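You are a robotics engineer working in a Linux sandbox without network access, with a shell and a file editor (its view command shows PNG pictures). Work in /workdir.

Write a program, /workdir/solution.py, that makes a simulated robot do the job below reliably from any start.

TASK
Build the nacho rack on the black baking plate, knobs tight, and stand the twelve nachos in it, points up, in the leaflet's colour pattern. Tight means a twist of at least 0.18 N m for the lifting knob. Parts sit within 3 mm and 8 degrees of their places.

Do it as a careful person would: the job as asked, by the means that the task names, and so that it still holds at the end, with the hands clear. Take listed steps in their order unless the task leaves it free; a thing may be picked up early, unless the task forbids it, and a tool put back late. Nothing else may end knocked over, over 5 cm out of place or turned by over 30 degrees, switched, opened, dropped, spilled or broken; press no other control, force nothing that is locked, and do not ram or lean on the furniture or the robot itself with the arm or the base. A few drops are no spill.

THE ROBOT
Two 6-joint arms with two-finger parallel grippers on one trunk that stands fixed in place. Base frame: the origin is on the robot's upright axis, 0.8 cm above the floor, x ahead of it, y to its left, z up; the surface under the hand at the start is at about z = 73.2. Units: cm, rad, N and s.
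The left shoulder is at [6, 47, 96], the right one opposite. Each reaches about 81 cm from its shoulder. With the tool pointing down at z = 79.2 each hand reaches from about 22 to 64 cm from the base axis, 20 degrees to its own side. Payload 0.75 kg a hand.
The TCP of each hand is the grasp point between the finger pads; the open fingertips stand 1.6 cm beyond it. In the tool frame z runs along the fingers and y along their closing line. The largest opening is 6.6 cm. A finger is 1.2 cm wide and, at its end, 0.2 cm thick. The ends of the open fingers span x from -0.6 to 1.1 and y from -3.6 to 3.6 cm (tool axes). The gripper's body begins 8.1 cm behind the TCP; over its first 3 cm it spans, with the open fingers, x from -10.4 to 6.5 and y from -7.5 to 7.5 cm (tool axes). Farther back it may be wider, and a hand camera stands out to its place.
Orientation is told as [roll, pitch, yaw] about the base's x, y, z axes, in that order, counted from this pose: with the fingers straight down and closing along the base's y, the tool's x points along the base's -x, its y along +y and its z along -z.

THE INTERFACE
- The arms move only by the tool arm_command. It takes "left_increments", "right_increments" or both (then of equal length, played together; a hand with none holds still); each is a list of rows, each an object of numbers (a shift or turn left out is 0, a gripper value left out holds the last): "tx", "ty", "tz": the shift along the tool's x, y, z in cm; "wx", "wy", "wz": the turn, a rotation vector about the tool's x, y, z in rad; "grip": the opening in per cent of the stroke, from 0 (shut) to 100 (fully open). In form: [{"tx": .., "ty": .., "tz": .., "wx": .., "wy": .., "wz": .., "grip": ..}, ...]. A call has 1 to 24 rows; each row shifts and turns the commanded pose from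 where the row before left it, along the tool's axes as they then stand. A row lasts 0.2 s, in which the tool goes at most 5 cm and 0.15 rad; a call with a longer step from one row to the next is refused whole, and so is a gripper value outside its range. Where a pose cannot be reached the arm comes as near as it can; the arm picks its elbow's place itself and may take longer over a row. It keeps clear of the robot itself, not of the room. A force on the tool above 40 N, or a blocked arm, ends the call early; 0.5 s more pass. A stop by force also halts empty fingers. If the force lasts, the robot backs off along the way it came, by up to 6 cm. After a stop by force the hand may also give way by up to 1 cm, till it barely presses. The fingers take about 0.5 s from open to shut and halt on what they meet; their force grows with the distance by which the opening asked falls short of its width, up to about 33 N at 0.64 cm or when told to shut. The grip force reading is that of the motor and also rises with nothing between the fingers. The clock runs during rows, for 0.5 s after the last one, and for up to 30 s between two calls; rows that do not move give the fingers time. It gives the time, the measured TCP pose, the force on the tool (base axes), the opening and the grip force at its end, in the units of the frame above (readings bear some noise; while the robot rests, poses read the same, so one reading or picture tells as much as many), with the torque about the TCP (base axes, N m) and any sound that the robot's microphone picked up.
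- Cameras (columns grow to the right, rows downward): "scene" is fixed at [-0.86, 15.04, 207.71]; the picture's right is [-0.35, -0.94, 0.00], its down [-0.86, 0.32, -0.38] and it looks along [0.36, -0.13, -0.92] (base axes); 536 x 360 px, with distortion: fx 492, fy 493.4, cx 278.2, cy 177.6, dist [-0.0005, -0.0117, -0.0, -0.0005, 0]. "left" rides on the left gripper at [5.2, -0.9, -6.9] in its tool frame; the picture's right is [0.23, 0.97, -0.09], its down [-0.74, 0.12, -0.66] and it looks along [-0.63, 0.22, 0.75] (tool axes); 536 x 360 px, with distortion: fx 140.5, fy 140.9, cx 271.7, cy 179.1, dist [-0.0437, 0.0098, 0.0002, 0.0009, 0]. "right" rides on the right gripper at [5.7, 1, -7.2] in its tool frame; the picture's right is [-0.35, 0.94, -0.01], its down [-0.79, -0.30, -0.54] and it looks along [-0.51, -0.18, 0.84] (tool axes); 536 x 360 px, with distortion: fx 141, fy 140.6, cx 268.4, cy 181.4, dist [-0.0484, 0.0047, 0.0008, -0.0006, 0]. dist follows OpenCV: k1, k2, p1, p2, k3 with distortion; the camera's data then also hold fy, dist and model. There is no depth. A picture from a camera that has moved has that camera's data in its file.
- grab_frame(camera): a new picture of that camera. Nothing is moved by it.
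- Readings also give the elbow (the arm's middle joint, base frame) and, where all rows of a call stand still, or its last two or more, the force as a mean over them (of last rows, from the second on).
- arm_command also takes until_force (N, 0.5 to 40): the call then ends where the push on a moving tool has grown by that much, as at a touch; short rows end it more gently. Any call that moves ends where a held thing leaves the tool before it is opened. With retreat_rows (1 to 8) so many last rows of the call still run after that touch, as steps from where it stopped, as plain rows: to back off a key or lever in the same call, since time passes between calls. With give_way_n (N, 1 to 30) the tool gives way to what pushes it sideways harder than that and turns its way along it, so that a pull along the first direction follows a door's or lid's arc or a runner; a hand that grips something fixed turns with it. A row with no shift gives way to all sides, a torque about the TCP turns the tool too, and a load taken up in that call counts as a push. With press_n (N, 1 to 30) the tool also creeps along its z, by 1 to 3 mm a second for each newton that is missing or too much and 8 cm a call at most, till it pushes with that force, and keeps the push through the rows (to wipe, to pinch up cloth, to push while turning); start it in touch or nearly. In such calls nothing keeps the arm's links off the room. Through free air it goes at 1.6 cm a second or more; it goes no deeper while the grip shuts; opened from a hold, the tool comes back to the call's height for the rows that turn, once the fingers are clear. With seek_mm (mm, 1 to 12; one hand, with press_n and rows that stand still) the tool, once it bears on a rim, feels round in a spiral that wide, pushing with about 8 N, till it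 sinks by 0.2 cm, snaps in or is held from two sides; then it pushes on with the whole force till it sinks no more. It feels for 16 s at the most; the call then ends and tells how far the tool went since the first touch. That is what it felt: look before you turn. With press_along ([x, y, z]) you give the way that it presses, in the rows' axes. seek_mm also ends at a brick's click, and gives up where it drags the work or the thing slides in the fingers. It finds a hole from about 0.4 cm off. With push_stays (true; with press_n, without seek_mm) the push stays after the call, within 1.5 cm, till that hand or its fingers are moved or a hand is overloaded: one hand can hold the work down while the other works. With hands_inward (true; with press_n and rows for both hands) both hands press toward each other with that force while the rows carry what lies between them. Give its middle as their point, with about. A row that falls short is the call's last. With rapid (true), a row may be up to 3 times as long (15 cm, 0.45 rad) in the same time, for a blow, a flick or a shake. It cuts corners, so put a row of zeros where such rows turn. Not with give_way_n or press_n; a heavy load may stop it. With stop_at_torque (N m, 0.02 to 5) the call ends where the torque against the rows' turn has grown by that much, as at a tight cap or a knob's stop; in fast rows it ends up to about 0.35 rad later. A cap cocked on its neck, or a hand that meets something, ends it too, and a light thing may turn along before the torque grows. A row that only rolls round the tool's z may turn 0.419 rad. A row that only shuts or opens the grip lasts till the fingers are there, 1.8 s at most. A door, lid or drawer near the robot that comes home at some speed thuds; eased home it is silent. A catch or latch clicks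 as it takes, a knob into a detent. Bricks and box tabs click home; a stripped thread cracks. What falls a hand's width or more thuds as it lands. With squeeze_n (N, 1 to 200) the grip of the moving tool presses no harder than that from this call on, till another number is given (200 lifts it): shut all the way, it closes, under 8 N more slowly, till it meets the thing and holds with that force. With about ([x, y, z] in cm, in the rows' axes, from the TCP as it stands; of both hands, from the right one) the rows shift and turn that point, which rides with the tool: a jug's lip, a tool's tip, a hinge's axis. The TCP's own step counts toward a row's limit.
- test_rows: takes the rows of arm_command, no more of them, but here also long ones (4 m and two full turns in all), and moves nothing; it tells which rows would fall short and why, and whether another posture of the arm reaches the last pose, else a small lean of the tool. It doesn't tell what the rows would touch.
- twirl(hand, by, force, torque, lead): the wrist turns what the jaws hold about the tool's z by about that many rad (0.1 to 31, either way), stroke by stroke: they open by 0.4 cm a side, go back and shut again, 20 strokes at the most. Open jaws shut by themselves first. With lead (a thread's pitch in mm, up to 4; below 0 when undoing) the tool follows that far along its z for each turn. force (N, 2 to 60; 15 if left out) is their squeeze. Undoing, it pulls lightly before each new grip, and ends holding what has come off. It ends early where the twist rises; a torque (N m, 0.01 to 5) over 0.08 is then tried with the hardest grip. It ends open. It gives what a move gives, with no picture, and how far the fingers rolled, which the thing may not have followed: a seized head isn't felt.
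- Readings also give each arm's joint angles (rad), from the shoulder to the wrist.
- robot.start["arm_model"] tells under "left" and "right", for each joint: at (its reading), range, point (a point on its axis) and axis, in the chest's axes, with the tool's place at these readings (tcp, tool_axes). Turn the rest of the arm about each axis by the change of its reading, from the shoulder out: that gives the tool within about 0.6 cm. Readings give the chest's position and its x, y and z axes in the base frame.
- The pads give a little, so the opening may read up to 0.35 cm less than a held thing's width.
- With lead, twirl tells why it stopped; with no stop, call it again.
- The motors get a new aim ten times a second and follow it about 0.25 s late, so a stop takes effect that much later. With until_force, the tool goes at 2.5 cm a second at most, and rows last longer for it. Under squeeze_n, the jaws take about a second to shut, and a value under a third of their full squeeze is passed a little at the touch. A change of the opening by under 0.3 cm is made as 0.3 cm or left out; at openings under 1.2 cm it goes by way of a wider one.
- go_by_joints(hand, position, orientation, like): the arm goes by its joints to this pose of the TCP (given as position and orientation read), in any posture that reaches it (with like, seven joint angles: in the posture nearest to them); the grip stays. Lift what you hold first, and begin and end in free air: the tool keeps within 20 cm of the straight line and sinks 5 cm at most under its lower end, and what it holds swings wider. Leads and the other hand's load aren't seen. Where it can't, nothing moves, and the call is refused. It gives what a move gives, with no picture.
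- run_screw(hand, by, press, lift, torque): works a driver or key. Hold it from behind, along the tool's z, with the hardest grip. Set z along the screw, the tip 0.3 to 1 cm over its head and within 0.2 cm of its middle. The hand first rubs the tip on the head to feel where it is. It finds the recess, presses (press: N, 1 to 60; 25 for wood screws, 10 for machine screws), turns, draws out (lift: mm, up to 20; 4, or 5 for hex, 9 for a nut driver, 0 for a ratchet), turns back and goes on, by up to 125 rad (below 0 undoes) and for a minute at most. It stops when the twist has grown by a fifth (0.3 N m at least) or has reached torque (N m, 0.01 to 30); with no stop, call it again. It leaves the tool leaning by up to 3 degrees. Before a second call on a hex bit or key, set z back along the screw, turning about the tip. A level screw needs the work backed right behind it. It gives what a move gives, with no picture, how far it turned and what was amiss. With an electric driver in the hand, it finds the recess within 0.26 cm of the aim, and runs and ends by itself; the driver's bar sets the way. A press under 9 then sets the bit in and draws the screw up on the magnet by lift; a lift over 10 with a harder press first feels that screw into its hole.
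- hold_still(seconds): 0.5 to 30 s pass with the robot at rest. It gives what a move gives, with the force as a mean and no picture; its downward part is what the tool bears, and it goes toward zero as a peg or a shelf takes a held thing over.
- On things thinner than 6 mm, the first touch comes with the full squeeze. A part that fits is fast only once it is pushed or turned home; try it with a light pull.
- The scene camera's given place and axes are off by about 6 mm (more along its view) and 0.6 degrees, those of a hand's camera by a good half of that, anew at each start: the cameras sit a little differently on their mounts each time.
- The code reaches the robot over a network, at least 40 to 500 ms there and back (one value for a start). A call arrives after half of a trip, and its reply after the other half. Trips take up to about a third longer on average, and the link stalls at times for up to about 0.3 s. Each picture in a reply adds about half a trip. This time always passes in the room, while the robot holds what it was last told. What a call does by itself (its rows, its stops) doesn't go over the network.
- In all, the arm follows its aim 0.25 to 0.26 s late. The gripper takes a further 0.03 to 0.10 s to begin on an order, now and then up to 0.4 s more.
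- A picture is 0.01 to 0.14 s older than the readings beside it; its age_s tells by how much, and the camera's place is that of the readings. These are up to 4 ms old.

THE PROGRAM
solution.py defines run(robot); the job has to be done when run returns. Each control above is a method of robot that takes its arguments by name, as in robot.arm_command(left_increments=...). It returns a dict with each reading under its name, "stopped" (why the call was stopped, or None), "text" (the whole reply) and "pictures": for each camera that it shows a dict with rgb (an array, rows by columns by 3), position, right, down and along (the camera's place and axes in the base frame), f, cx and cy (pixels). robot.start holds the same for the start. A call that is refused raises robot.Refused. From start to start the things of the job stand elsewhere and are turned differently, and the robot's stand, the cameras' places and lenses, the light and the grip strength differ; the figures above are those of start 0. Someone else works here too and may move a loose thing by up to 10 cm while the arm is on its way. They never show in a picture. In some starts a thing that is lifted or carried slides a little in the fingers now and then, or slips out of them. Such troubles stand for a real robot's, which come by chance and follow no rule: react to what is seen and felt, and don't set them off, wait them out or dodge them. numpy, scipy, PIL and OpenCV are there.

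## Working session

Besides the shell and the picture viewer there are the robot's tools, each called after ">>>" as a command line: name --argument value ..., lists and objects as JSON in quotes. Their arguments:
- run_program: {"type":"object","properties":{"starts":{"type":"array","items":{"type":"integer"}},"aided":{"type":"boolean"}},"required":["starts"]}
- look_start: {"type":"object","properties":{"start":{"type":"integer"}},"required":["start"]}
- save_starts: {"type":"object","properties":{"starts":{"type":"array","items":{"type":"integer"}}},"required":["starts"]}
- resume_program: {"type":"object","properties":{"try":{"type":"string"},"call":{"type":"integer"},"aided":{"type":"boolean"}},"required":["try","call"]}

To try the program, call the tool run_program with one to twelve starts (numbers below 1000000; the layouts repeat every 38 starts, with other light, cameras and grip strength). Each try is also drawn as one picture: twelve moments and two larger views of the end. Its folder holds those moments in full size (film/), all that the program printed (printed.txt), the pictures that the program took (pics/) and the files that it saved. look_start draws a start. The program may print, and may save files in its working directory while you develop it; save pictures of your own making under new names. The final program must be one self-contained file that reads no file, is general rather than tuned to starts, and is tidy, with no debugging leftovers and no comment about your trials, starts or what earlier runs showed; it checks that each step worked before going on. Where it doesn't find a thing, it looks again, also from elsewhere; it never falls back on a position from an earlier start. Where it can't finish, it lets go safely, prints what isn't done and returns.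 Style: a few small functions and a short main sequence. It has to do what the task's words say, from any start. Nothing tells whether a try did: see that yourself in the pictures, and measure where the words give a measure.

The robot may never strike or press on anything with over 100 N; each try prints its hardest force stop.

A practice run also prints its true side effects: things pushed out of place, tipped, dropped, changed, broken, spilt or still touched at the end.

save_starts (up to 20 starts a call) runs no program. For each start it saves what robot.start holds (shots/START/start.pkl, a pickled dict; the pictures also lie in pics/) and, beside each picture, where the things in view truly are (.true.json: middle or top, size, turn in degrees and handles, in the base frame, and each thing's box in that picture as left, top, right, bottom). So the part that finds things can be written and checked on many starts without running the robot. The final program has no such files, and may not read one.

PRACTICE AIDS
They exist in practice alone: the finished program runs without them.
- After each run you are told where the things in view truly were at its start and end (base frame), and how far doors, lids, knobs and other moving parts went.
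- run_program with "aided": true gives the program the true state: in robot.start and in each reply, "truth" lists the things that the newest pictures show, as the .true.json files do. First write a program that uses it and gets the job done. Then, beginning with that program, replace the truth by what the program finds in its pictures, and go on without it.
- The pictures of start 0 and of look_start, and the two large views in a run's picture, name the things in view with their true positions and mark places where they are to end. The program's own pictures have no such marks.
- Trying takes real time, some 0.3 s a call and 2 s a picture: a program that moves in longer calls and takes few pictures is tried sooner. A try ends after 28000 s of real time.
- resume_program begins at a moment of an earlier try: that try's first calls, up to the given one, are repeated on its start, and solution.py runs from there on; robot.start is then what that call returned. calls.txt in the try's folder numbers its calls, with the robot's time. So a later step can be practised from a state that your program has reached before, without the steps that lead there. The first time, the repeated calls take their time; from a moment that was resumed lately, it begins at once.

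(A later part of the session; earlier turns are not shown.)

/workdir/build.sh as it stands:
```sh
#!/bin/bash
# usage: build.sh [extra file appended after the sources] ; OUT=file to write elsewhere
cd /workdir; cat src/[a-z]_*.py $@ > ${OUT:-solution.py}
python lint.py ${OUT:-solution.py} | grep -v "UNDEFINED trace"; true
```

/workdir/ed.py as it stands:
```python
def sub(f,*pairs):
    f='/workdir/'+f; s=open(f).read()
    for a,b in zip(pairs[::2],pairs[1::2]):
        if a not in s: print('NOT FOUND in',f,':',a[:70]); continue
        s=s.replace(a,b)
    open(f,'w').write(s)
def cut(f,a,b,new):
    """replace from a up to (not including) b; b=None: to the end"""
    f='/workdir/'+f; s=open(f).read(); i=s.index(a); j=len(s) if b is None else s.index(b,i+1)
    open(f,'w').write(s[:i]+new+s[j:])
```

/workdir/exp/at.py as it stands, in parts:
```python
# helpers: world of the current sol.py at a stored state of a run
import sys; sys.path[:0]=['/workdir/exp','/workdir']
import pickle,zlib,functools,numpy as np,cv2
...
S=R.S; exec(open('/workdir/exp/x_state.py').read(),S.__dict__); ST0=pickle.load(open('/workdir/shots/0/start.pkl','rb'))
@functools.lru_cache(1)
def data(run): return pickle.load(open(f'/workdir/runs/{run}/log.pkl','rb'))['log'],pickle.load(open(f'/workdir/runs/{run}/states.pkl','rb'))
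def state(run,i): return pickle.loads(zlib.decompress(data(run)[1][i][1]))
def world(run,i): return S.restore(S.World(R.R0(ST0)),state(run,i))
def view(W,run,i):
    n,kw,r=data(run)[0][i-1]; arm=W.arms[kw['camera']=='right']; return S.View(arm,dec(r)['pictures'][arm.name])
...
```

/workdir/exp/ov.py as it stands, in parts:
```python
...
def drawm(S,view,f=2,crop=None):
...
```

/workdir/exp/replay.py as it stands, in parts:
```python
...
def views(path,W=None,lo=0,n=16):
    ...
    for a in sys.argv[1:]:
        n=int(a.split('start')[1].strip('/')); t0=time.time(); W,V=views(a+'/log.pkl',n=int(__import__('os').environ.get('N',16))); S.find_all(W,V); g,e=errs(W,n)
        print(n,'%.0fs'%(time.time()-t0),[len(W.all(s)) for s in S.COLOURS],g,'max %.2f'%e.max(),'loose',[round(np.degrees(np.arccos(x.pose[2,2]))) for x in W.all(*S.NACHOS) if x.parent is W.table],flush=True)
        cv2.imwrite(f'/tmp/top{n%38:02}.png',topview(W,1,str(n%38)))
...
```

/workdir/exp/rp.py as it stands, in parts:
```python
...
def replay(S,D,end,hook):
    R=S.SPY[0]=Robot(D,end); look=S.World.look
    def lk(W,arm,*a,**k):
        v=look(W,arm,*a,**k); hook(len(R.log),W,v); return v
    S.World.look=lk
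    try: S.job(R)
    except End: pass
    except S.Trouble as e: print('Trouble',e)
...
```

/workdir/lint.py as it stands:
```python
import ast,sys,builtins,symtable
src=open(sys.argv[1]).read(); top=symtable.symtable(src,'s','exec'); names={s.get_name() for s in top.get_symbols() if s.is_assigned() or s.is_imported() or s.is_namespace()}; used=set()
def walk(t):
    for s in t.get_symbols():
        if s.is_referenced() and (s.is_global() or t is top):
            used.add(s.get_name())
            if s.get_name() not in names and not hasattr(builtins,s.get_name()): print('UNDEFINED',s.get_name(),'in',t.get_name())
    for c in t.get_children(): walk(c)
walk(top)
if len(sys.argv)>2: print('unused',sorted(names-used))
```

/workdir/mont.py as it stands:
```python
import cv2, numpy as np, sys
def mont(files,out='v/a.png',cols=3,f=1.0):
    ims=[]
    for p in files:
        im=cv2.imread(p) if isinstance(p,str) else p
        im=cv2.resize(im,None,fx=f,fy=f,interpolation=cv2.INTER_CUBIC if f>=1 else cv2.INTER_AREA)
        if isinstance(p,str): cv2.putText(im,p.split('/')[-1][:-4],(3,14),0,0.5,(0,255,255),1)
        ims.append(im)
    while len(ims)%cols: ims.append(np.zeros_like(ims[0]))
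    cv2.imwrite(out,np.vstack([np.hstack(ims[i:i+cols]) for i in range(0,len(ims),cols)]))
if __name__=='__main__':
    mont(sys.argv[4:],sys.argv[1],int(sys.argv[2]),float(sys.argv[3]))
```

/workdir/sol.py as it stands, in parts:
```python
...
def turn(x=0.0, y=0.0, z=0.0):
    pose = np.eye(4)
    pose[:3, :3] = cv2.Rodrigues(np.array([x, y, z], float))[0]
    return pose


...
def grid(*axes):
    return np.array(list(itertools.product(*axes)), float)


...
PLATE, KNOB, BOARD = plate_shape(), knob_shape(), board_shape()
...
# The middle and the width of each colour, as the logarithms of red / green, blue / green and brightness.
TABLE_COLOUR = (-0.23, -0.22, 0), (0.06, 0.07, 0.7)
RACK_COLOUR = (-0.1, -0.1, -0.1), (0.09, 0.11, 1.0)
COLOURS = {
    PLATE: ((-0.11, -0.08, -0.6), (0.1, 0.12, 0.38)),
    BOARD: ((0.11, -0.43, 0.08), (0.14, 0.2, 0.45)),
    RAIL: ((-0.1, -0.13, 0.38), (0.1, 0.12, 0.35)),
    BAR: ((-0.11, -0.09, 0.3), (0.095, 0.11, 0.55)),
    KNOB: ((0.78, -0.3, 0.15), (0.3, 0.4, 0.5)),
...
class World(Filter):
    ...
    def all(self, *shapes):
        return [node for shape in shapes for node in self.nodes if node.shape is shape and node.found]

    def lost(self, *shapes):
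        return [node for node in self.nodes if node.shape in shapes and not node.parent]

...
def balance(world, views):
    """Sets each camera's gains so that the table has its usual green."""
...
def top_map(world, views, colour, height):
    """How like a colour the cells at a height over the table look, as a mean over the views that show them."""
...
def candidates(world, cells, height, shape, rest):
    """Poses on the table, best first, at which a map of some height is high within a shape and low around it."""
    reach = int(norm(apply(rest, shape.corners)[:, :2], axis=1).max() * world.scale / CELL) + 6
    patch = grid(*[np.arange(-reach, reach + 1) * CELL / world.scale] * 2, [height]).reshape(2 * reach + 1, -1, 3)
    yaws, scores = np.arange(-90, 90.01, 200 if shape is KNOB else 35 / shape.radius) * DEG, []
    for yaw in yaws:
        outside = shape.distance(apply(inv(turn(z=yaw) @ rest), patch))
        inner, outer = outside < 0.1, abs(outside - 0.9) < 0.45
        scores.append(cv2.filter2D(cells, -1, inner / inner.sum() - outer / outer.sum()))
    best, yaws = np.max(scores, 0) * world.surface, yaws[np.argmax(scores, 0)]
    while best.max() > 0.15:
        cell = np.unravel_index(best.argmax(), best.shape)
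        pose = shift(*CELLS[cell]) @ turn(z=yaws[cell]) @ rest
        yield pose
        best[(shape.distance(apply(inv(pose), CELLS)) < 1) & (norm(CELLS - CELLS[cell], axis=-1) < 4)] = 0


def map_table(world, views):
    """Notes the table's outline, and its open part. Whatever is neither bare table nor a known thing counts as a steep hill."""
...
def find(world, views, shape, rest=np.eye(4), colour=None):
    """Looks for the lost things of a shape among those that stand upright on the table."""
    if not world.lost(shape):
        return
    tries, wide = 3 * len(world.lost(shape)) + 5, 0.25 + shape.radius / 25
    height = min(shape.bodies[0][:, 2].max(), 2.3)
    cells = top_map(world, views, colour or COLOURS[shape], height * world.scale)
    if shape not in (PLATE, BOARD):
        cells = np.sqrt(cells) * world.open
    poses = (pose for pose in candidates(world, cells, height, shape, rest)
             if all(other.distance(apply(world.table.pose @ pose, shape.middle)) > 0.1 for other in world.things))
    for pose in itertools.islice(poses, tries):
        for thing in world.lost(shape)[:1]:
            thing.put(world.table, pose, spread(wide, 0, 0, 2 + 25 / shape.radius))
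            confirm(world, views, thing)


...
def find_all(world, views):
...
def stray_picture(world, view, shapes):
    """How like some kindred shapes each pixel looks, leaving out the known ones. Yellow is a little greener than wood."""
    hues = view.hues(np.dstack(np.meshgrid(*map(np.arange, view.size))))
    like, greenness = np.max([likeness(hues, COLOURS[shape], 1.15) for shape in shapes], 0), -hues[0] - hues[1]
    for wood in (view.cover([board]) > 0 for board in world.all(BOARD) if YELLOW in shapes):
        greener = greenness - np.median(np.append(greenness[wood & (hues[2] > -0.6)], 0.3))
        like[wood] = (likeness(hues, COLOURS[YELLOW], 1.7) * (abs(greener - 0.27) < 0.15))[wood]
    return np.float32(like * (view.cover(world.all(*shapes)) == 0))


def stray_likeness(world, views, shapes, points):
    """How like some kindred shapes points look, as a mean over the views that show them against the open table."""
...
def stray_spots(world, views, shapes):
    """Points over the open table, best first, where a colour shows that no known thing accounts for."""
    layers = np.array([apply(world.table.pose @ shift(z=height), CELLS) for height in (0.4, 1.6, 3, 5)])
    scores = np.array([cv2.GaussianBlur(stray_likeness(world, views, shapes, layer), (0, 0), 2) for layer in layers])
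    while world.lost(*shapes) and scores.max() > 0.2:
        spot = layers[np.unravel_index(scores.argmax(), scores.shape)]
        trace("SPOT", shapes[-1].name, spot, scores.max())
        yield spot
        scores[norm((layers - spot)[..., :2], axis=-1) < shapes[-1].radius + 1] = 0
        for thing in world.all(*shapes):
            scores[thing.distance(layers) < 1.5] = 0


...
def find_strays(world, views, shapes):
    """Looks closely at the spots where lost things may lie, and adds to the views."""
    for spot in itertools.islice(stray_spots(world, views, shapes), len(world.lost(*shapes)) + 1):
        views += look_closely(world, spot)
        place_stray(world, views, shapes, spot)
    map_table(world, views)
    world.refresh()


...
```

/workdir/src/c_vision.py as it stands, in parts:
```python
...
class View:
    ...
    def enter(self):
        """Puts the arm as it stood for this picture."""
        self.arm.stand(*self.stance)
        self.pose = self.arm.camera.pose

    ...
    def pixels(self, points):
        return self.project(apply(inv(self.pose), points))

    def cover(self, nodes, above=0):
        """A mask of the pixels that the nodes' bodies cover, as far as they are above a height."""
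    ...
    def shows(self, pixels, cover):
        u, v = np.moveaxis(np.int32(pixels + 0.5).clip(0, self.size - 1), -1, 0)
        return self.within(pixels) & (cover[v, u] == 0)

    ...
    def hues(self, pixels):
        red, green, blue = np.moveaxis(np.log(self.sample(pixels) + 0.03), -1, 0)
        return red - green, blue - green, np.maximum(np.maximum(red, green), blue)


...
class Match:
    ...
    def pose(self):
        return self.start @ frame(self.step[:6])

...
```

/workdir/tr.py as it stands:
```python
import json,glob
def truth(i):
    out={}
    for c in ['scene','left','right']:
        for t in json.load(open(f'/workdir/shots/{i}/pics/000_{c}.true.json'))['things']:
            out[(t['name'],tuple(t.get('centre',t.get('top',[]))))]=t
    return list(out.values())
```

```bash
cd /workdir && python - <<'E'
from ed import *
sub('exp/replay.py',"S.find_all(W,V); g,e","S.find_all(W,V); first=[len(W.all(s)) for s in S.COLOURS]; S.look_closely=lambda *a:[]; [S.find_strays(W,V,s) for s in S.KINDRED if W.lost(*s)]; g,e","[len(W.all(s)) for s in S.COLOURS],g,","first,[t.shape.name for t in W.lost(*S.COUNTS)],g,")
E
(python exp/replay.py runs/006_start{14,17,22,27,29,32} > /tmp/o1 2>&1) & python exp/replay.py runs/019_start{0,10,14,5} runs/021_start* ; wait; cat /tmp/o1; python exp/replay.py runs/006_start32 | grep "rail\|SPOT"; python -c "
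from tr import truth
for n in (32,14,17):
  print(n,[(t['name'][:8],t['centre'][:2]) for t in truth(n) if 'nacho' not in t['name'] or n==17])"
```

```text
0 13s [1, 2, 4, 2, 2, 4, 3, 4] [] [-0.22  0.24  0.32  0.37] max 2.55 loose [120]
10 13s [1, 2, 4, 2, 2, 3, 4, 4] [] [ 0.08  0.04 -0.04  0.11] max 0.10 loose [0]
14 13s [1, 2, 4, 2, 2, 4, 3, 4] [] [ 0.35  0.03 -0.06  0.01] max 2.82 loose [120]
5 19s [1, 2, 4, 2, 2, 4, 3, 3] [] [-0.14 -0.16  0.14 -0.09] max 0.16 loose [0, 0]
1 10s [1, 2, 4, 2, 2, 4, 4, 4] [] [-0.17 -0.24 -0.18 -0.36] max 0.13 loose []
4 10s [1, 2, 4, 2, 2, 4, 4, 4] [] [-0.08 -0.15  0.02 -0.06] max 0.12 loose []
9 9s [1, 2, 4, 2, 2, 4, 4, 4] [] [-0.09  0.48  0.11  0.47] max 0.09 loose []
14 21s [1, 2, 4, 1, 2, 4, 3, 4] ['bar'] [-0.12 -0.04 -0.    2.55] max 70.32 loose [0]
17 11s [1, 2, 4, 2, 2, 3, 4, 4] ['red nacho'] [ 0.06 -0.07  0.21  2.67] max 49.17 loose []
22 12s [1, 2, 4, 2, 2, 4, 4, 3] [] [-0.03 -0.27 -0.03 -0.18] max 0.10 loose [0]
27 11s [1, 2, 4, 2, 2, 4, 4, 3] [] [-0.1  -0.08  0.13 -0.23] max 0.13 loose [0]
29 11s [1, 2, 4, 2, 2, 3, 4, 4] ['red nacho'] [-0.26 -0.49  0.06  0.68] max 5.97 loose []
32 19s [1, 2, 3, 2, 2, 4, 4, 4] ['rail'] [-0.04 -0.16  0.03 -0.43] max 34.25 loose []
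  confirm rail [25.89 11.43 74.69] [0. 0. 1.] 0.99 197.88
  confirm rail [ 28.67 -16.39  74.64] [0. 0. 1.] 0.98 190.67
  confirm rail [ 81.6  -42.1   74.64] [0. 0. 1.] 0.00 0.00
  confirm rail [ 20.38 -20.52  74.64] [0. 0. 1.] 0.95 148.20
  confirm rail [ 24.   -39.7   74.64] [0. 0. 1.] 0.00 0.00
  confirm rail [ 81.   -46.3   74.64] [0. 0. 1.] 0.00 0.00
  confirm rail [ 25.8  -35.8   74.64] [0. 0. 1.] 0.00 0.00
  confirm rail [39.3  38.6  74.64] [0. 0. 1.] 0.00 0.00
  confirm rail [36.9  34.4  74.64] [0. 0. 1.] 0.00 0.00
  confirm rail [ 28.5  -49.    74.64] [0. 0. 1.] 0.00 0.00
  confirm rail [ 82.2  -37.9   74.64] [0. 0. 1.] 0.00 0.00
  confirm rail [ 21.9  -43.3   74.64] [0. 0. 1.] 0.00 0.00
  confirm rail [21.3  -1.6  74.64] [0. 0. 1.] 0.00 0.00
  confirm rail [ 81.   -50.5   74.64] [0. 0. 1.] 0.00 0.00
  confirm rail [ 59.92 -20.97  74.65] [0. 0. 1.] 0.42 415.76
  confirm rail [ 24.3  -48.4   74.64] [0. 0. 1.] 0.00 0.00
  confirm rail [33.9  29.6  74.64] [0. 0. 1.] 0.00 0.00
SPOT bar [ 58.5  -29.5   75.41] 0.84
  confirm rail [ 64.2  -31.51  78.92] [-0.08 -0.07  0.99] 0.00 0.00
  confirm rail [ 63.21 -31.51  78.5 ] [-0.35  0.93  0.12] 0.00 0.00
  confirm rail [ 64.03 -31.65  78.01] [-0.14 -0.16 -0.98] 0.00 0.00
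  confirm rail [ 62.9  -32.19  76.98] [-0.02 -1.    0.08] 0.16 123.50
  confirm rail [ 64.2  -31.51  78.92] [-0.08 -0.07  0.99] 0.00 0.00
STRAY rail False
SPOT bar [39.6  -5.2  75.41] 0.80
  confirm rail [42.07 -9.29 75.61] [ 0.05 -0.03  1.  ] 0.00 0.00
  confirm rail [39.13 -6.52 75.62] [-0.02  1.   -0.01] 0.00 0.00
  confirm rail [40.36 -3.54 75.25] [-0.03  0.07 -1.  ] 0.00 0.00
  confirm rail [40.4  -2.31 75.26] [-0.04 -1.    0.01] 0.00 0.00
  confirm rail [42.07 -9.29 75.61] [ 0.05 -0.03  1.  ] 0.00 0.00
STRAY rail False
32 17s [1, 2, 3, 2, 2, 4, 4, 4] ['rail'] [-0.04 -0.16  0.03 -0.43] max 34.25 loose []
32 [('baking p', [45.3, -8.1]), ('slotted ', [25.9, 11.5]), ('slotted ', [20.4, -20.3]), ('slotted ', [60.2, -2.7]), ('slotted ', [28.7, -16.1]), ('clamp ba', [37.9, 36.2]), ('clamp ba', [24.8, -37.9])]
14 [('baking p', [53.8, -2.1]), ('slotted ', [30.9, 12.5]), ('slotted ', [38.5, -6.1]), ('slotted ', [41.4, 24.3]), ('slotted ', [28.2, -15.2]), ('clamp ba', [49.3, 32.4]), ('clamp ba', [60.0, -37.4])]
17 [('baking p', [43.6, -11.0]), ('slotted ', [20.8, 2.5]), ('slotted ', [21.2, -23.1]), ('slotted ', [27.8, 6.7]), ('slotted ', [24.9, -21.3]), ('clamp ba', [30.9, -9.2]), ('clamp ba', [25.3, -40.6]), ('spinach ', [47.4, -30.7]), ('spinach ', [55.6, 18.2]), ('spinach ', [62.6, 14.6]), ('spinach ', [43.6, -30.1]), ('beetroot', [59.1, 16.4]), ('beetroot', [52.4, 11.9]), ('beetroot', [59.4, 8.4]), ('beetroot', [40.0, -37.3]), ('corn nac', [51.3, -31.3])]
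```

```bash
cd /workdir && cat > /tmp/s1.py <<'E'
import sys; sys.path[:0]=['/workdir/exp']
from at import *
from mont import mont
ims=[]
def sh(c,o): 
    im=cv2.cvtColor(np.uint8(c.clip(0,1)*255),cv2.COLOR_GRAY2BGR); im[...,2]=np.where(o,im[...,2],im[...,2]*.5+90); return np.ascontiguousarray(im[::-1,::-1])
for run,shape in (('006_start32',S.RAIL),('006_start14',S.BAR),('019_start0',S.RAIL),('019_start10',S.RAIL)):
    W,V=R.views(f'runs/{run}/log.pkl')
    S.balance(W,V); S.map_table(W,V)
    S.find(W,V,S.PLATE,rest=S.turn(z=-90*S.DEG)); S.find(W,V,S.BOARD); S.map_table(W,V)
    ims.append(sh(np.sqrt(S.top_map(W,V,S.COLOURS[shape],shape.corners[:,2].max()*W.scale)),W.open))
mont(ims,'v/a.png',2,1.5)
E
python /tmp/s1.py; python exp/replay.py runs/006_start17 | grep -A7 "SPOT";  python exp/replay.py runs/006_start29 | grep -A7 "SPOT"
```

```text
SPOT red nacho [ 35.7  -22.3   76.69] 0.30
  confirm red nacho [ 33.51 -21.17  83.02] [ 0.28 -0.    0.96] 0.00 0.00
  confirm red nacho [ 33.89 -22.33  79.8 ] [-0.85  0.52  0.  ] 0.00 0.00
  confirm red nacho [ 33.44 -20.71  82.42] [-0.46 -0.01 -0.89] 0.00 0.00
  confirm red nacho [ 34.94 -20.49  80.71] [-0.18 -0.98 -0.12] 0.00 0.00
  confirm red nacho [ 33.51 -21.17  83.02] [ 0.28 -0.    0.96] 0.00 0.00
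STRAY red nacho False
29 9s [1, 2, 4, 2, 2, 3, 4, 4] ['red nacho'] [-0.26 -0.49  0.06  0.68] max 5.97 loose []
```

View /workdir/v/a.png

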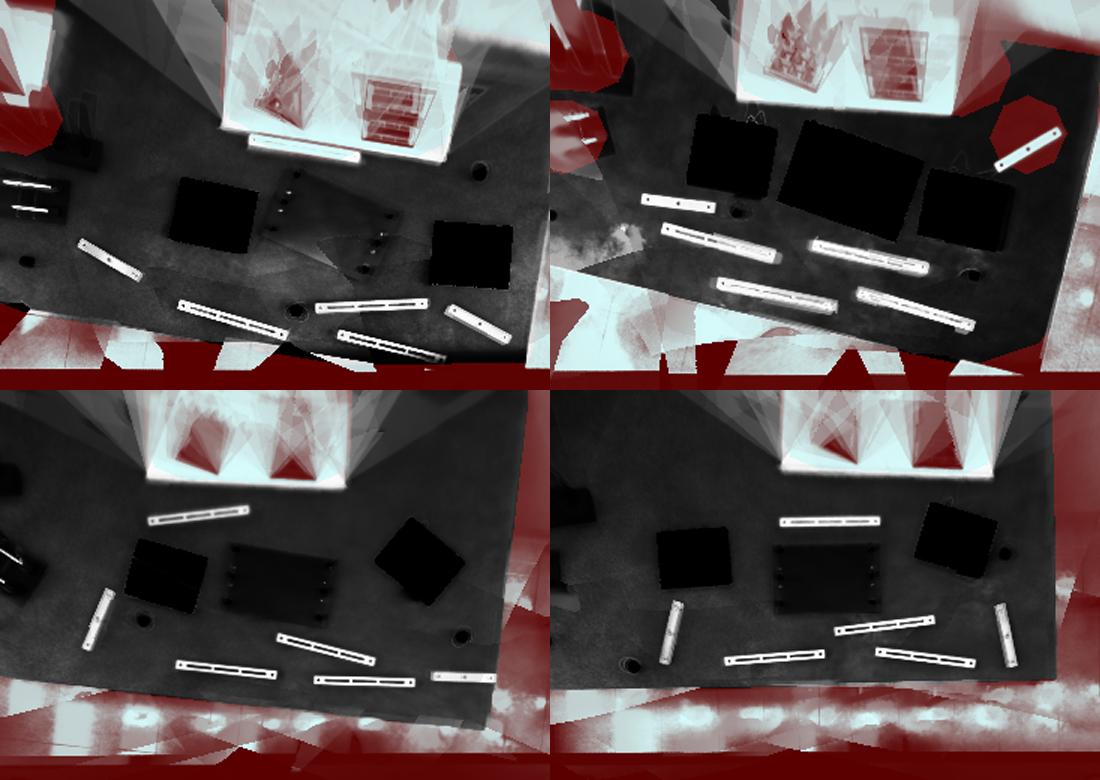

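```bash
cd /workdir && python - <<'E'
from ed import *
sub('src/g_find.py','''    if shape not in (PLATE, BOARD):
        cells = np.sqrt(cells) * world.open
''','','height * world.scale)\n    poses','height * world.scale) ** 0.7\n    poses',
'np.max(scores, 0) * world.surface,','np.max(scores, 0) * (0.65 * world.surface + 0.35 * world.open),',
'''    tries, wide = 3 * len(world.lost(shape)) + 5, 0.25 + shape.radius / 25
    height = min(shape.bodies[0][:, 2].max(), 2.3)
''','''    height, wide = min(shape.bodies[0][:, 2].max(), 2.3), 0.25 + shape.radius / 25
''','islice(poses, tries)','islice(poses, 24)','best.max() > 0.15','best.max() > 0.12')
E
OUT=sol.py ./build.sh; cat > /tmp/s1.py <<'E'
import sys,glob; sys.path[:0]=['/workdir/exp']
from at import *
from mont import mont
ims=[]
def sh(c,o): 
    im=cv2.cvtColor(np.uint8(c.clip(0,1)*255),cv2.COLOR_GRAY2BGR); im[...,2]=np.where(o,im[...,2],im[...,2]*.5+120); return np.ascontiguousarray(im[::-1,::-1])
for run in sys.argv[2:]:
    W,V=R.views(f'{run}/log.pkl')
    S.find_all(W,V)
    ims.append(sh(S.top_map(W,V,S.TABLE_COLOUR,0),W.open)); cv2.putText(ims[-1],run[5:],(3,16),0,.6,(0,255,255),2); print(run,[t.shape.name for t in W.lost(*S.COUNTS)])
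mont(ims,sys.argv[1],4,.8)
E
python /tmp/s1.py /tmp/m1.png runs/006_start{14,17,29,32} runs/021* runs/006_start21 & python /tmp/s1.py /tmp/m2.png runs/019*; wait; python mont.py v/a.png 1 1 /tmp/m1.png /tmp/m2.png
```

```text
runs/006_start14 ['green nacho']
runs/006_start17 ['red nacho']
runs/006_start29 ['red nacho']
runs/006_start32 []
runs/021_start1 []
runs/021_start4 []
runs/021_start9 []
runs/006_start21 []
runs/019_start0 ['green nacho']
runs/019_start10 ['red nacho']
runs/019_start14 ['green nacho']
runs/019_start2 []
runs/019_start3 []
runs/019_start5 ['green nacho', 'yellow nacho']
runs/019_start6 []
runs/019_start8 []
```

View /workdir/v/a.png

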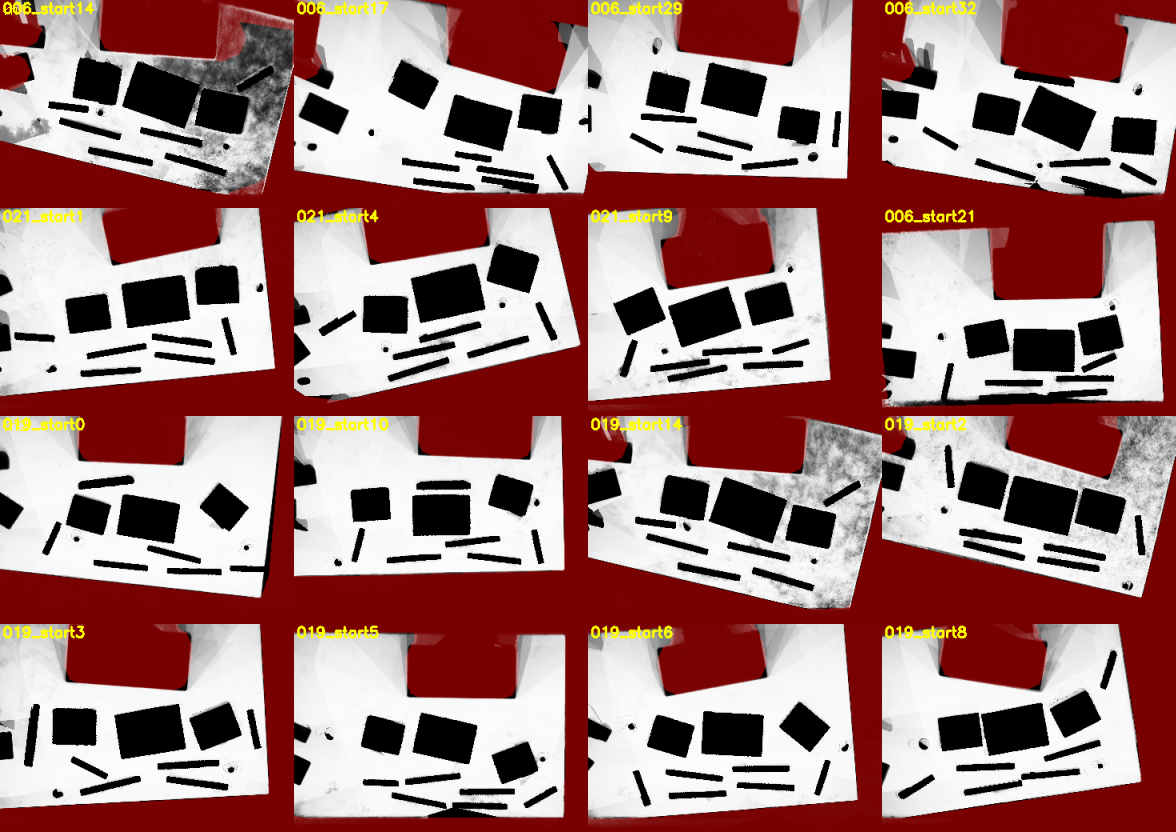

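```bash
cd /workdir && cat > /tmp/s1.py <<'E'
import sys,glob; sys.path[:0]=['/workdir/exp']
from at import *
from mont import mont
from ov import drawm
for run in ('006_start14','019_start14','019_start2','021_start9'):
    W,V=R.views(f'runs/{run}/log.pkl'); S.balance(W,V)
    for name,p in (('farR',(66,-30)),('nearL',(34,48)),('farL',(66,40)),('nearR',(22,-30))):
        P=S.grid(p[0]+np.arange(-3,4),p[1]+np.arange(-3,4),[W.level])
        for a in W.arms:
            H=[]
            for v in V:
                if v.arm is a:
                    v.enter(); px=v.pixels(P); ok=v.shows(px,v.cover(a.fingers))
                    if ok.any() and np.linalg.norm(v.pose[:3,3]-P[24])<45: H.append(np.array(v.hues(px[None]))[:,0,ok])
            if H: print(run,name,a.name,np.median(np.hstack(H),1),np.subtract(*np.percentile(np.hstack(H),(84,16),axis=1))/2)
ims=[]
for n in (17,29):
    W,V=R.views(f'runs/006_start{n}/log.pkl'); S.find_all(W,V)
    t=max((t for t in R.truth(n) if 'beet' in t['name']),key=lambda t:min(np.linalg.norm(x.middle-t['centre']) for x in W.all(S.RED))); c=np.array(t['centre']); print(t)
    P=(c+S.grid(np.arange(-1,1.1,.5),np.arange(-1,1.1,.5),[-.7])).reshape(5,5,3); print(S.stray_likeness(W,V,(S.KNOB,S.RED),P))
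    for v in sorted(V,key=lambda v:np.linalg.norm(v.pose[:3,3]-c))[:6]: v.enter(); ims.append(drawm(S,v,2,(c,(100,75))))
mont(ims,'v/a.png',6)
E
python /tmp/s1.py
```

```text
006_start14 farR right [-0.28 -0.27 -0.12] [0.01 0.01 0.06]
006_start14 nearL left [-0.21 -0.19  0.2 ] [0.08 0.06 0.06]
006_start14 farL left [-0.25 -0.24  0.03] [0.01 0.01 0.04]
006_start14 nearR right [-0.28 -0.25 -0.03] [0.01 0.01 0.07]
019_start14 farR right [-0.27 -0.25 -0.04] [0.01 0.01 0.05]
019_start14 nearL left [-0.23 -0.2   0.18] [0.09 0.06 0.09]
019_start14 farL left [-0.25 -0.24  0.02] [0.01 0.01 0.05]
019_start14 nearR right [-0.27 -0.23  0.03] [0.01 0.02 0.08]
019_start2 farR right [-0.26 -0.24 -0.12] [0.1  0.07 0.32]
019_start2 nearL left [-0.06 -0.17 -0.04] [0.01 0.02 0.23]
019_start2 farL left [-0.25 -0.22  0.01] [0.01 0.01 0.06]
019_start2 nearR right [-0.07 -0.19  0.07] [0.1  0.04 0.19]
021_start9 farR right [-0.24 -0.23 -0.04] [0.09 0.02 0.14]
021_start9 nearL left [-0.24 -0.21  0.15] [0.   0.01 0.06]
021_start9 farL left [-0.25 -0.23 -0.01] [0.   0.   0.07]
021_start9 nearR right [-0.04 -0.14 -0.18] [0.01 0.01 0.19]
{'name': 'beetroot nacho', 'centre': [40.0, -37.3, 75.7], 'size': [5.0, 4.3, 0.2], 'yaw': 86.0, 'tilt': 90, 'foot_top_z': [73.5, 77.9], 'box': [181, 92, 206, 100]}
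[[0.   0.   0.   0.   0.  ]
 [0.02 0.02 0.02 0.01 0.01]
 [0.26 0.25 0.19 0.32 0.31]
 [0.06 0.17 0.24 0.14 0.09]
 [0.05 0.03 0.02 0.01 0.01]]
{'name': 'beetroot nacho', 'centre': [36.7, -22.1, 75.7], 'size': [4.8, 4.2, 0.2], 'yaw': 80.0, 'tilt': 90, 'foot_top_z': [73.6, 77.8], 'box': [236, 132, 255, 140]}
[[0.15 0.09 0.07 0.03 0.02]
 [0.44 0.46 0.48 0.4  0.3 ]
 [0.43 0.46 0.41 0.33 0.07]
 [0.46 0.17 0.02 0.01 0.01]
 [0.02 0.01 0.01 0.01 0.01]]
```

View /workdir/v/a.png

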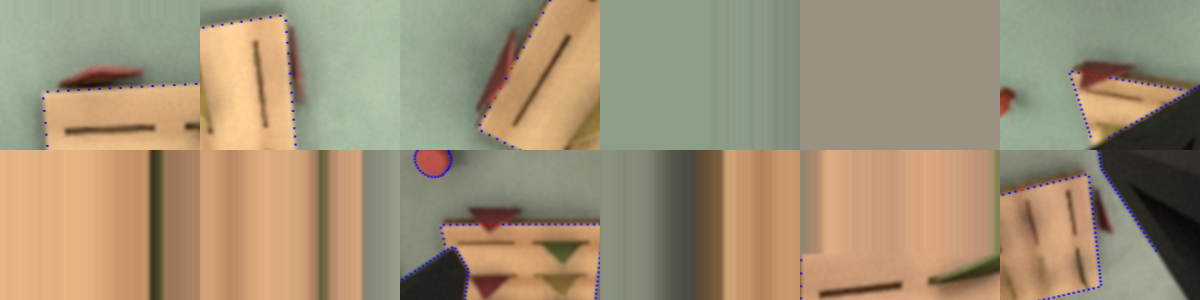

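```bash
cd /workdir && python - <<'E'
from ed import *
sub('src/b_shapes.py','(0.06, 0.07, 0.7)','(0.075, 0.09, 0.75)')
sub('src/h_survey.py','(0, 0), 2) for layer','(0, 0), 1.5) for layer','scores.max() > 0.2','scores.max() > 0.12','len(world.lost(*shapes)) + 1','len(world.lost(*shapes)) + 2',
'(view.cover(world.all(*shapes)) == 0))','(cv2.dilate(view.cover(world.all(*shapes)), None) == 0))')
E
OUT=sol.py ./build.sh; f(){ for r in $@; do python exp/replay.py $r | grep -v "confirm\|slot\|FOUND"; done; }; f runs/006_start{14,17,22,27,29,32} > /tmp/o1 2>&1 & f runs/019_start{0,10,14,5}; wait; cat /tmp/o1
```

```text
SPOT green nacho [ 49.2  -24.1   75.14] 0.76
STRAY green nacho (array([ 49.08, -24.15,  75.69]), array([-0., -0.,  1.]))
0 15s [1, 2, 4, 2, 2, 4, 3, 4] [] [-0.19  0.21  0.33  0.28] max 0.14 loose [0]
SPOT red nacho [ 53.4 -25.3  76.2] 0.78
STRAY red nacho (array([ 53.28, -25.44,  76.7 ]), array([-0., -0.,  1.]))
10 16s [1, 2, 4, 2, 2, 3, 4, 4] [] [ 0.08  0.04 -0.04  0.11] max 0.10 loose [0]
SPOT green nacho [51.   18.2  75.41] 0.69
STRAY green nacho (array([51.05, 17.71, 75.09]), array([-0.87,  0.04, -0.5 ]))
14 15s [1, 2, 4, 2, 2, 4, 3, 4] [] [ 0.37  0.05 -0.06  0.02] max 2.82 loose [120]
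SPOT green nacho [42.3  27.2  75.97] 0.61
STRAY green nacho (array([42.44, 27.23, 76.53]), array([-0., -0.,  1.]))
SPOT yellow nacho [ 33.   -29.8   77.36] 0.44
STRAY yellow nacho (array([ 33.3 , -29.87,  76.42]), array([0., 0., 1.]))
5 20s [1, 2, 4, 2, 2, 4, 3, 3] [] [-0.16 -0.17  0.13 -0.09] max 0.16 loose [0, 0]
SPOT green nacho [50.4  18.2  76.91] 0.85
STRAY green nacho (array([50.77, 18.11, 76.33]), array([0., 0., 1.]))
14 13s [1, 2, 4, 2, 2, 4, 3, 4] [] [ 0.01 -0.09  0.05 -0.17] max 1.34 loose [0]
SPOT red nacho [ 40.2  -37.3   75.31] 0.17
STRAY red nacho False
17 13s [1, 2, 4, 2, 2, 3, 4, 4] ['red nacho'] [ 0.06 -0.07  0.21  2.67] max 49.17 loose []
SPOT yellow nacho [ 44.7  -20.2   76.14] 0.65
STRAY yellow nacho (array([ 44.78, -20.13,  76.52]), array([-0.,  0.,  1.]))
22 13s [1, 2, 4, 2, 2, 4, 4, 3] [] [-0.34 -0.43  0.03 -0.14] max 0.27 loose [0]
SPOT yellow nacho [46.5  30.2  76.77] 0.87
STRAY yellow nacho (array([46.56, 30.07, 76.23]), array([-0., -0.,  1.]))
27 12s [1, 2, 4, 2, 2, 4, 4, 3] [] [-0.19 -0.03  0.11 -0.3 ] max 0.17 loose [0]
SPOT red nacho [ 35.7  -22.3   76.69] 0.38
STRAY red nacho False
29 13s [1, 2, 4, 2, 2, 3, 4, 4] ['red nacho'] [-0.35 -0.45  0.06  0.74] max 5.99 loose []
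32 9s [1, 2, 4, 2, 2, 4, 4, 4] [] [-0.07 -0.16 -0.   -0.07] max 0.11 loose []
```

```bash
cd /workdir && ./build.sh exp/x_main.py exp/x_drop.py exp/x_pinch.py
```

```text
(no output)
```

>>> run_program --starts '[17,29,7,11]' --aided true

```text
start 17: the program ran to its end; ended at 342 s after 198 calls; force stops 1, the hardest at 60 N; side effects: nr chip7 broken; picture: runs/022_start17/film.png
truly, at the start (base frame, cm): baking plate middle [43.6, -11.0, 75.6], turned -105.0 degrees; slotted rail middle [20.8, 2.5, 74.3], turned -96.0 degrees; slotted rail middle [21.2, -23.1, 74.3], turned -98.0 degrees; slotted rail middle [27.8, 6.7, 74.3], turned -97.0 degrees; slotted rail middle [24.9, -21.3, 74.3], turned -99.0 degrees; clamp bar middle [30.9, -9.2, 73.9], turned 170.0 degrees; clamp bar middle [25.3, -40.6, 73.9], turned -62.0 degrees; spinach nacho middle [47.4, -30.7, 76.2], turned 80.0 degrees; spinach nacho middle [55.6, 18.2, 76.2], turned -117.0 degrees; spinach nacho middle [62.6, 14.6, 76.2], turned 63.0 degrees; spinach nacho middle [43.6, -30.1, 76.2], turned 80.0 degrees; beetroot nacho middle [59.1, 16.4, 76.2], turned 62.0 degrees; beetroot nacho middle [52.4, 11.9, 76.2], turned -117.0 degrees; beetroot nacho middle [59.4, 8.4, 76.2], turned -116.0 degrees; beetroot nacho middle [40.0, -37.3, 75.7], turned 86.0 degrees; corn nacho middle [51.3, -31.3, 76.2], turned 82.0 degrees
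truly, at the end (base frame, cm): baking plate middle [43.6, -11.0, 75.6], turned -105.0 degrees; slotted rail middle [20.8, 2.5, 74.3], turned -96.0 degrees; slotted rail middle [21.2, -23.1, 74.3], turned -98.0 degrees; slotted rail middle [27.8, 6.7, 74.3], turned -97.0 degrees; slotted rail middle [24.9, -21.3, 74.3], turned -99.0 degrees; clamp bar middle [30.9, -9.2, 73.9], turned 170.0 degrees; clamp bar middle [25.3, -40.6, 73.9], turned -62.0 degrees; spinach nacho middle [47.6, -30.7, 76.2], turned 81.0 degrees; spinach nacho middle [55.6, 18.2, 76.2], turned -117.0 degrees; spinach nacho middle [62.6, 14.6, 76.2], turned 63.0 degrees; spinach nacho middle [43.8, -30.2, 76.2], turned 81.0 degrees; beetroot nacho middle [59.1, 16.4, 76.2], turned 62.0 degrees; beetroot nacho middle [52.4, 11.9, 76.2], turned -117.0 degrees; beetroot nacho middle [59.4, 8.4, 76.2], turned -116.0 degrees; beetroot nacho middle [40.0, -37.3, 75.7], turned 86.0 degrees; corn nacho middle [51.5, -31.2, 76.2], turned 82.0 degrees
Trouble: stopped in row 18 (right hand): the force on the tool passed its limit at 60 N (the readings are from after the stop) (hand on the other arm); the commanded pose is now the measured one
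sq 3 pitch 0 tilt -0.00 [4.25 4.27 4.27 4.27 4.27]
Trouble: the yellow nacho is not in the left hand
Trouble: no way
Trouble: no way
Trouble: the yellow nacho is not where it was
calls 198 t 342 cpu 45

start 29: the program ran to its end; ended at 575 s after 309 calls; force stops 0; side effects: none; picture: runs/022_start29/film.png
truly, at the start (base frame, cm): baking plate middle [56.1, 3.9, 75.7], turned -103.0 degrees; slotted rail middle [45.5, 28.1, 74.4], turned 86.0 degrees; slotted rail middle [28.7, -9.7, 74.4], turned -84.0 degrees; slotted rail middle [32.7, 14.4, 74.4], turned -100.0 degrees; slotted rail middle [37.4, 6.8, 74.4], turned 75.0 degrees; clamp bar middle [36.4, 36.3, 74.0], turned -27.0 degrees; clamp bar middle [42.0, -34.9, 74.0], turned -95.0 degrees; spinach nacho middle [40.3, -16.8, 76.2], turned 81.0 degrees; spinach nacho middle [58.0, 24.3, 76.2], turned 78.0 degrees; spinach nacho middle [59.3, 31.0, 76.2], turned 78.0 degrees; spinach nacho middle [55.6, 31.7, 76.2], turned -103.0 degrees; beetroot nacho middle [54.3, 25.1, 76.2], turned 78.0 degrees; beetroot nacho middle [36.7, -22.1, 75.7], turned 80.0 degrees; beetroot nacho middle [51.9, 32.5, 76.2], turned 79.0 degrees; beetroot nacho middle [43.0, -24.1, 76.2], turned 81.0 degrees; corn nacho middle [47.8, -17.9, 76.2], turned 81.0 degrees
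truly, at the end (base frame, cm): baking plate middle [56.1, 3.9, 75.7], turned -103.0 degrees; slotted rail middle [45.5, 28.1, 74.4], turned 86.0 degrees; slotted rail middle [28.7, -9.7, 74.4], turned -84.0 degrees; slotted rail middle [32.7, 14.4, 74.4], turned -100.0 degrees; slotted rail middle [37.4, 6.8, 74.4], turned 75.0 degrees; clamp bar middle [36.4, 36.3, 74.0], turned -27.0 degrees; clamp bar middle [42.0, -34.9, 74.0], turned -95.0 degrees; spinach nacho middle [40.3, -16.8, 76.2], turned 81.0 degrees; spinach nacho middle [58.0, 24.3, 76.2], turned 78.0 degrees; spinach nacho middle [59.3, 31.0, 76.2], turned 78.0 degrees; spinach nacho middle [55.6, 31.7, 76.2], turned -103.0 degrees; beetroot nacho middle [54.3, 25.1, 76.2], turned 78.0 degrees; beetroot nacho middle [50.3, -5.3, 74.8], turned -48.0 degrees; beetroot nacho middle [51.9, 32.5, 76.2], turned 79.0 degrees; beetroot nacho middle [43.0, -24.1, 76.2], turned 81.0 degrees; corn nacho middle [47.8, -17.9, 76.2], turned 81.0 degrees
sq 3 pitch 0 tilt 0.00 [4.19 4.19 4.19 4.19 4.19]
sq 33 pitch 0 tilt -0.00 [4.09 4.09 4.09 4.09 4.09]
sq 12 pitch 20 tilt 0.02 [4.12 4.12 4.12 4.12 4.12]
sq 6 pitch 0 tilt -0.00 [4.15 4.15 4.15 4.15]
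Trouble: stopped in row 17 (right hand): the held thing left the tool; the commanded pose is now the measured one
sq 3 pitch 20 tilt 0.00 [4.19 4.19]
Trouble: stopped in row 18 (right hand): the held thing left the tool; the commanded pose is now the measured one
Trouble: no way
calls 309 t 575 cpu 75

start 7: the program ran to its end; ended at 487 s after 244 calls; force stops 0; side effects: nr chip2 broken; picture: runs/022_start7/film.png
truly, at the start (base frame, cm): baking plate middle [52.1, 5.5, 76.8], turned -77.0 degrees; slotted rail middle [25.8, 18.3, 75.5], turned -89.0 degrees; slotted rail middle [43.3, -11.6, 75.5], turned -73.0 degrees; slotted rail middle [34.3, 21.4, 75.5], turned -63.0 degrees; slotted rail middle [32.7, -13.9, 75.5], turned -86.0 degrees; clamp bar middle [62.2, 41.3, 75.2], turned 22.0 degrees; clamp bar middle [39.9, -26.7, 75.2], turned -64.0 degrees; spinach nacho middle [42.2, 30.8, 77.3], turned 117.0 degrees; spinach nacho middle [48.9, 34.2, 77.3], turned -63.0 degrees; spinach nacho middle [57.3, -17.9, 77.3], turned 137.0 degrees; spinach nacho middle [52.0, 28.2, 77.3], turned -63.0 degrees; beetroot nacho middle [48.6, 26.5, 77.3], turned 116.0 degrees; beetroot nacho middle [62.1, -22.7, 77.3], turned -45.0 degrees; beetroot nacho middle [64.7, -20.0, 77.3], turned 135.0 degrees; corn nacho middle [45.3, 24.8, 77.3], turned -64.0 degrees; corn nacho middle [59.5, -25.3, 77.3], turned 135.0 degrees
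truly, at the end (base frame, cm): baking plate middle [52.1, 5.5, 76.8], turned -77.0 degrees; slotted rail middle [25.8, 18.3, 75.5], turned -89.0 degrees; slotted rail middle [43.3, -11.6, 75.5], turned -73.0 degrees; slotted rail middle [34.3, 21.4, 75.5], turned -63.0 degrees; slotted rail middle [32.7, -13.9, 75.5], turned -86.0 degrees; clamp bar middle [62.2, 41.3, 75.2], turned 22.0 degrees; clamp bar middle [39.9, -26.7, 75.2], turned -64.0 degrees; spinach nacho middle [35.0, 2.2, 74.9], turned 108.0 degrees; spinach nacho middle [48.8, 34.2, 77.3], turned -63.0 degrees; spinach nacho middle [57.3, -17.9, 77.3], turned 137.0 degrees; spinach nacho middle [51.9, 28.2, 77.3], turned -63.0 degrees; beetroot nacho middle [48.6, 26.5, 77.3], turned 116.0 degrees; beetroot nacho middle [61.7, -13.7, 76.9], turned -41.0 degrees; beetroot nacho middle [62.1, -22.7, 77.3], turned -45.0 degrees; beetroot nacho middle [64.7, -20.0, 77.3], turned 135.0 degrees; corn nacho middle [45.3, 24.8, 77.3], turned -64.0 degrees
Trouble: the green nacho is not in the left hand
sq 12 pitch 0 tilt 0.01 [3.83 3.8  3.8  3.8  3.8 ]
sq 3 pitch 0 tilt -0.00 [4.1 3.9 3.9 3.9 3.9]
Trouble: the green nacho is not in the right hand
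Trouble: no way
Trouble: no way
calls 244 t 487 cpu 65

start 11: the program ran to its end; ended at 443 s after 200 calls; force stops 0; side effects: nr chip11 broken; picture: runs/022_start11/film.png
truly, at the start (base frame, cm): baking plate middle [46.4, 6.7, 76.1], turned -102.0 degrees; slotted rail middle [26.0, 19.6, 74.7], turned -109.0 degrees; slotted rail middle [22.2, -4.1, 74.7], turned -96.0 degrees; slotted rail middle [34.5, 23.2, 74.7], turned 95.0 degrees; slotted rail middle [32.4, -5.3, 74.7], turned 82.0 degrees; clamp bar middle [27.1, 48.3, 74.3], turned -179.0 degrees; clamp bar middle [29.5, -18.7, 74.3], turned 83.0 degrees; spinach nacho middle [46.2, 35.0, 76.7], turned 112.0 degrees; spinach nacho middle [50.0, 36.6, 76.7], turned 112.0 degrees; spinach nacho middle [53.8, 38.1, 76.7], turned 112.0 degrees; spinach nacho middle [46.4, 26.8, 76.2], turned 97.0 degrees; beetroot nacho middle [50.2, -20.0, 76.7], turned 72.0 degrees; beetroot nacho middle [46.4, -18.6, 76.7], turned -110.0 degrees; beetroot nacho middle [56.5, -14.3, 76.7], turned -109.0 degrees; beetroot nacho middle [54.1, -21.3, 76.7], turned -109.0 degrees; corn nacho middle [52.8, 29.8, 76.7], turned 111.0 degrees
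truly, at the end (base frame, cm): baking plate middle [46.4, 6.7, 76.1], turned -102.0 degrees; slotted rail middle [26.0, 19.6, 74.7], turned -109.0 degrees; slotted rail middle [22.2, -4.1, 74.7], turned -96.0 degrees; slotted rail middle [34.5, 23.2, 74.7], turned 95.0 degrees; slotted rail middle [32.4, -5.3, 74.7], turned 82.0 degrees; clamp bar middle [27.1, 48.3, 74.3], turned -179.0 degrees; clamp bar middle [29.5, -18.7, 74.3], turned 83.0 degrees; spinach nacho middle [46.2, 35.0, 76.7], turned 112.0 degrees; spinach nacho middle [50.0, 36.6, 76.7], turned 112.0 degrees; spinach nacho middle [53.8, 38.1, 76.7], turned 112.0 degrees; spinach nacho middle [28.7, 5.9, 74.1], turned 96.0 degrees; beetroot nacho middle [50.2, -20.0, 76.7], turned 72.0 degrees; beetroot nacho middle [46.4, -18.6, 76.7], turned -110.0 degrees; beetroot nacho middle [56.5, -14.3, 76.7], turned -109.0 degrees; beetroot nacho middle [54.1, -21.3, 76.7], turned -109.0 degrees; corn nacho middle [52.8, 29.8, 76.7], turned 111.0 degrees
Trouble: the green nacho is not in the left hand
Trouble: not found
Trouble: not found
Trouble: not found
Trouble: no way
Trouble: not found
calls 200 t 443 cpu 61
```

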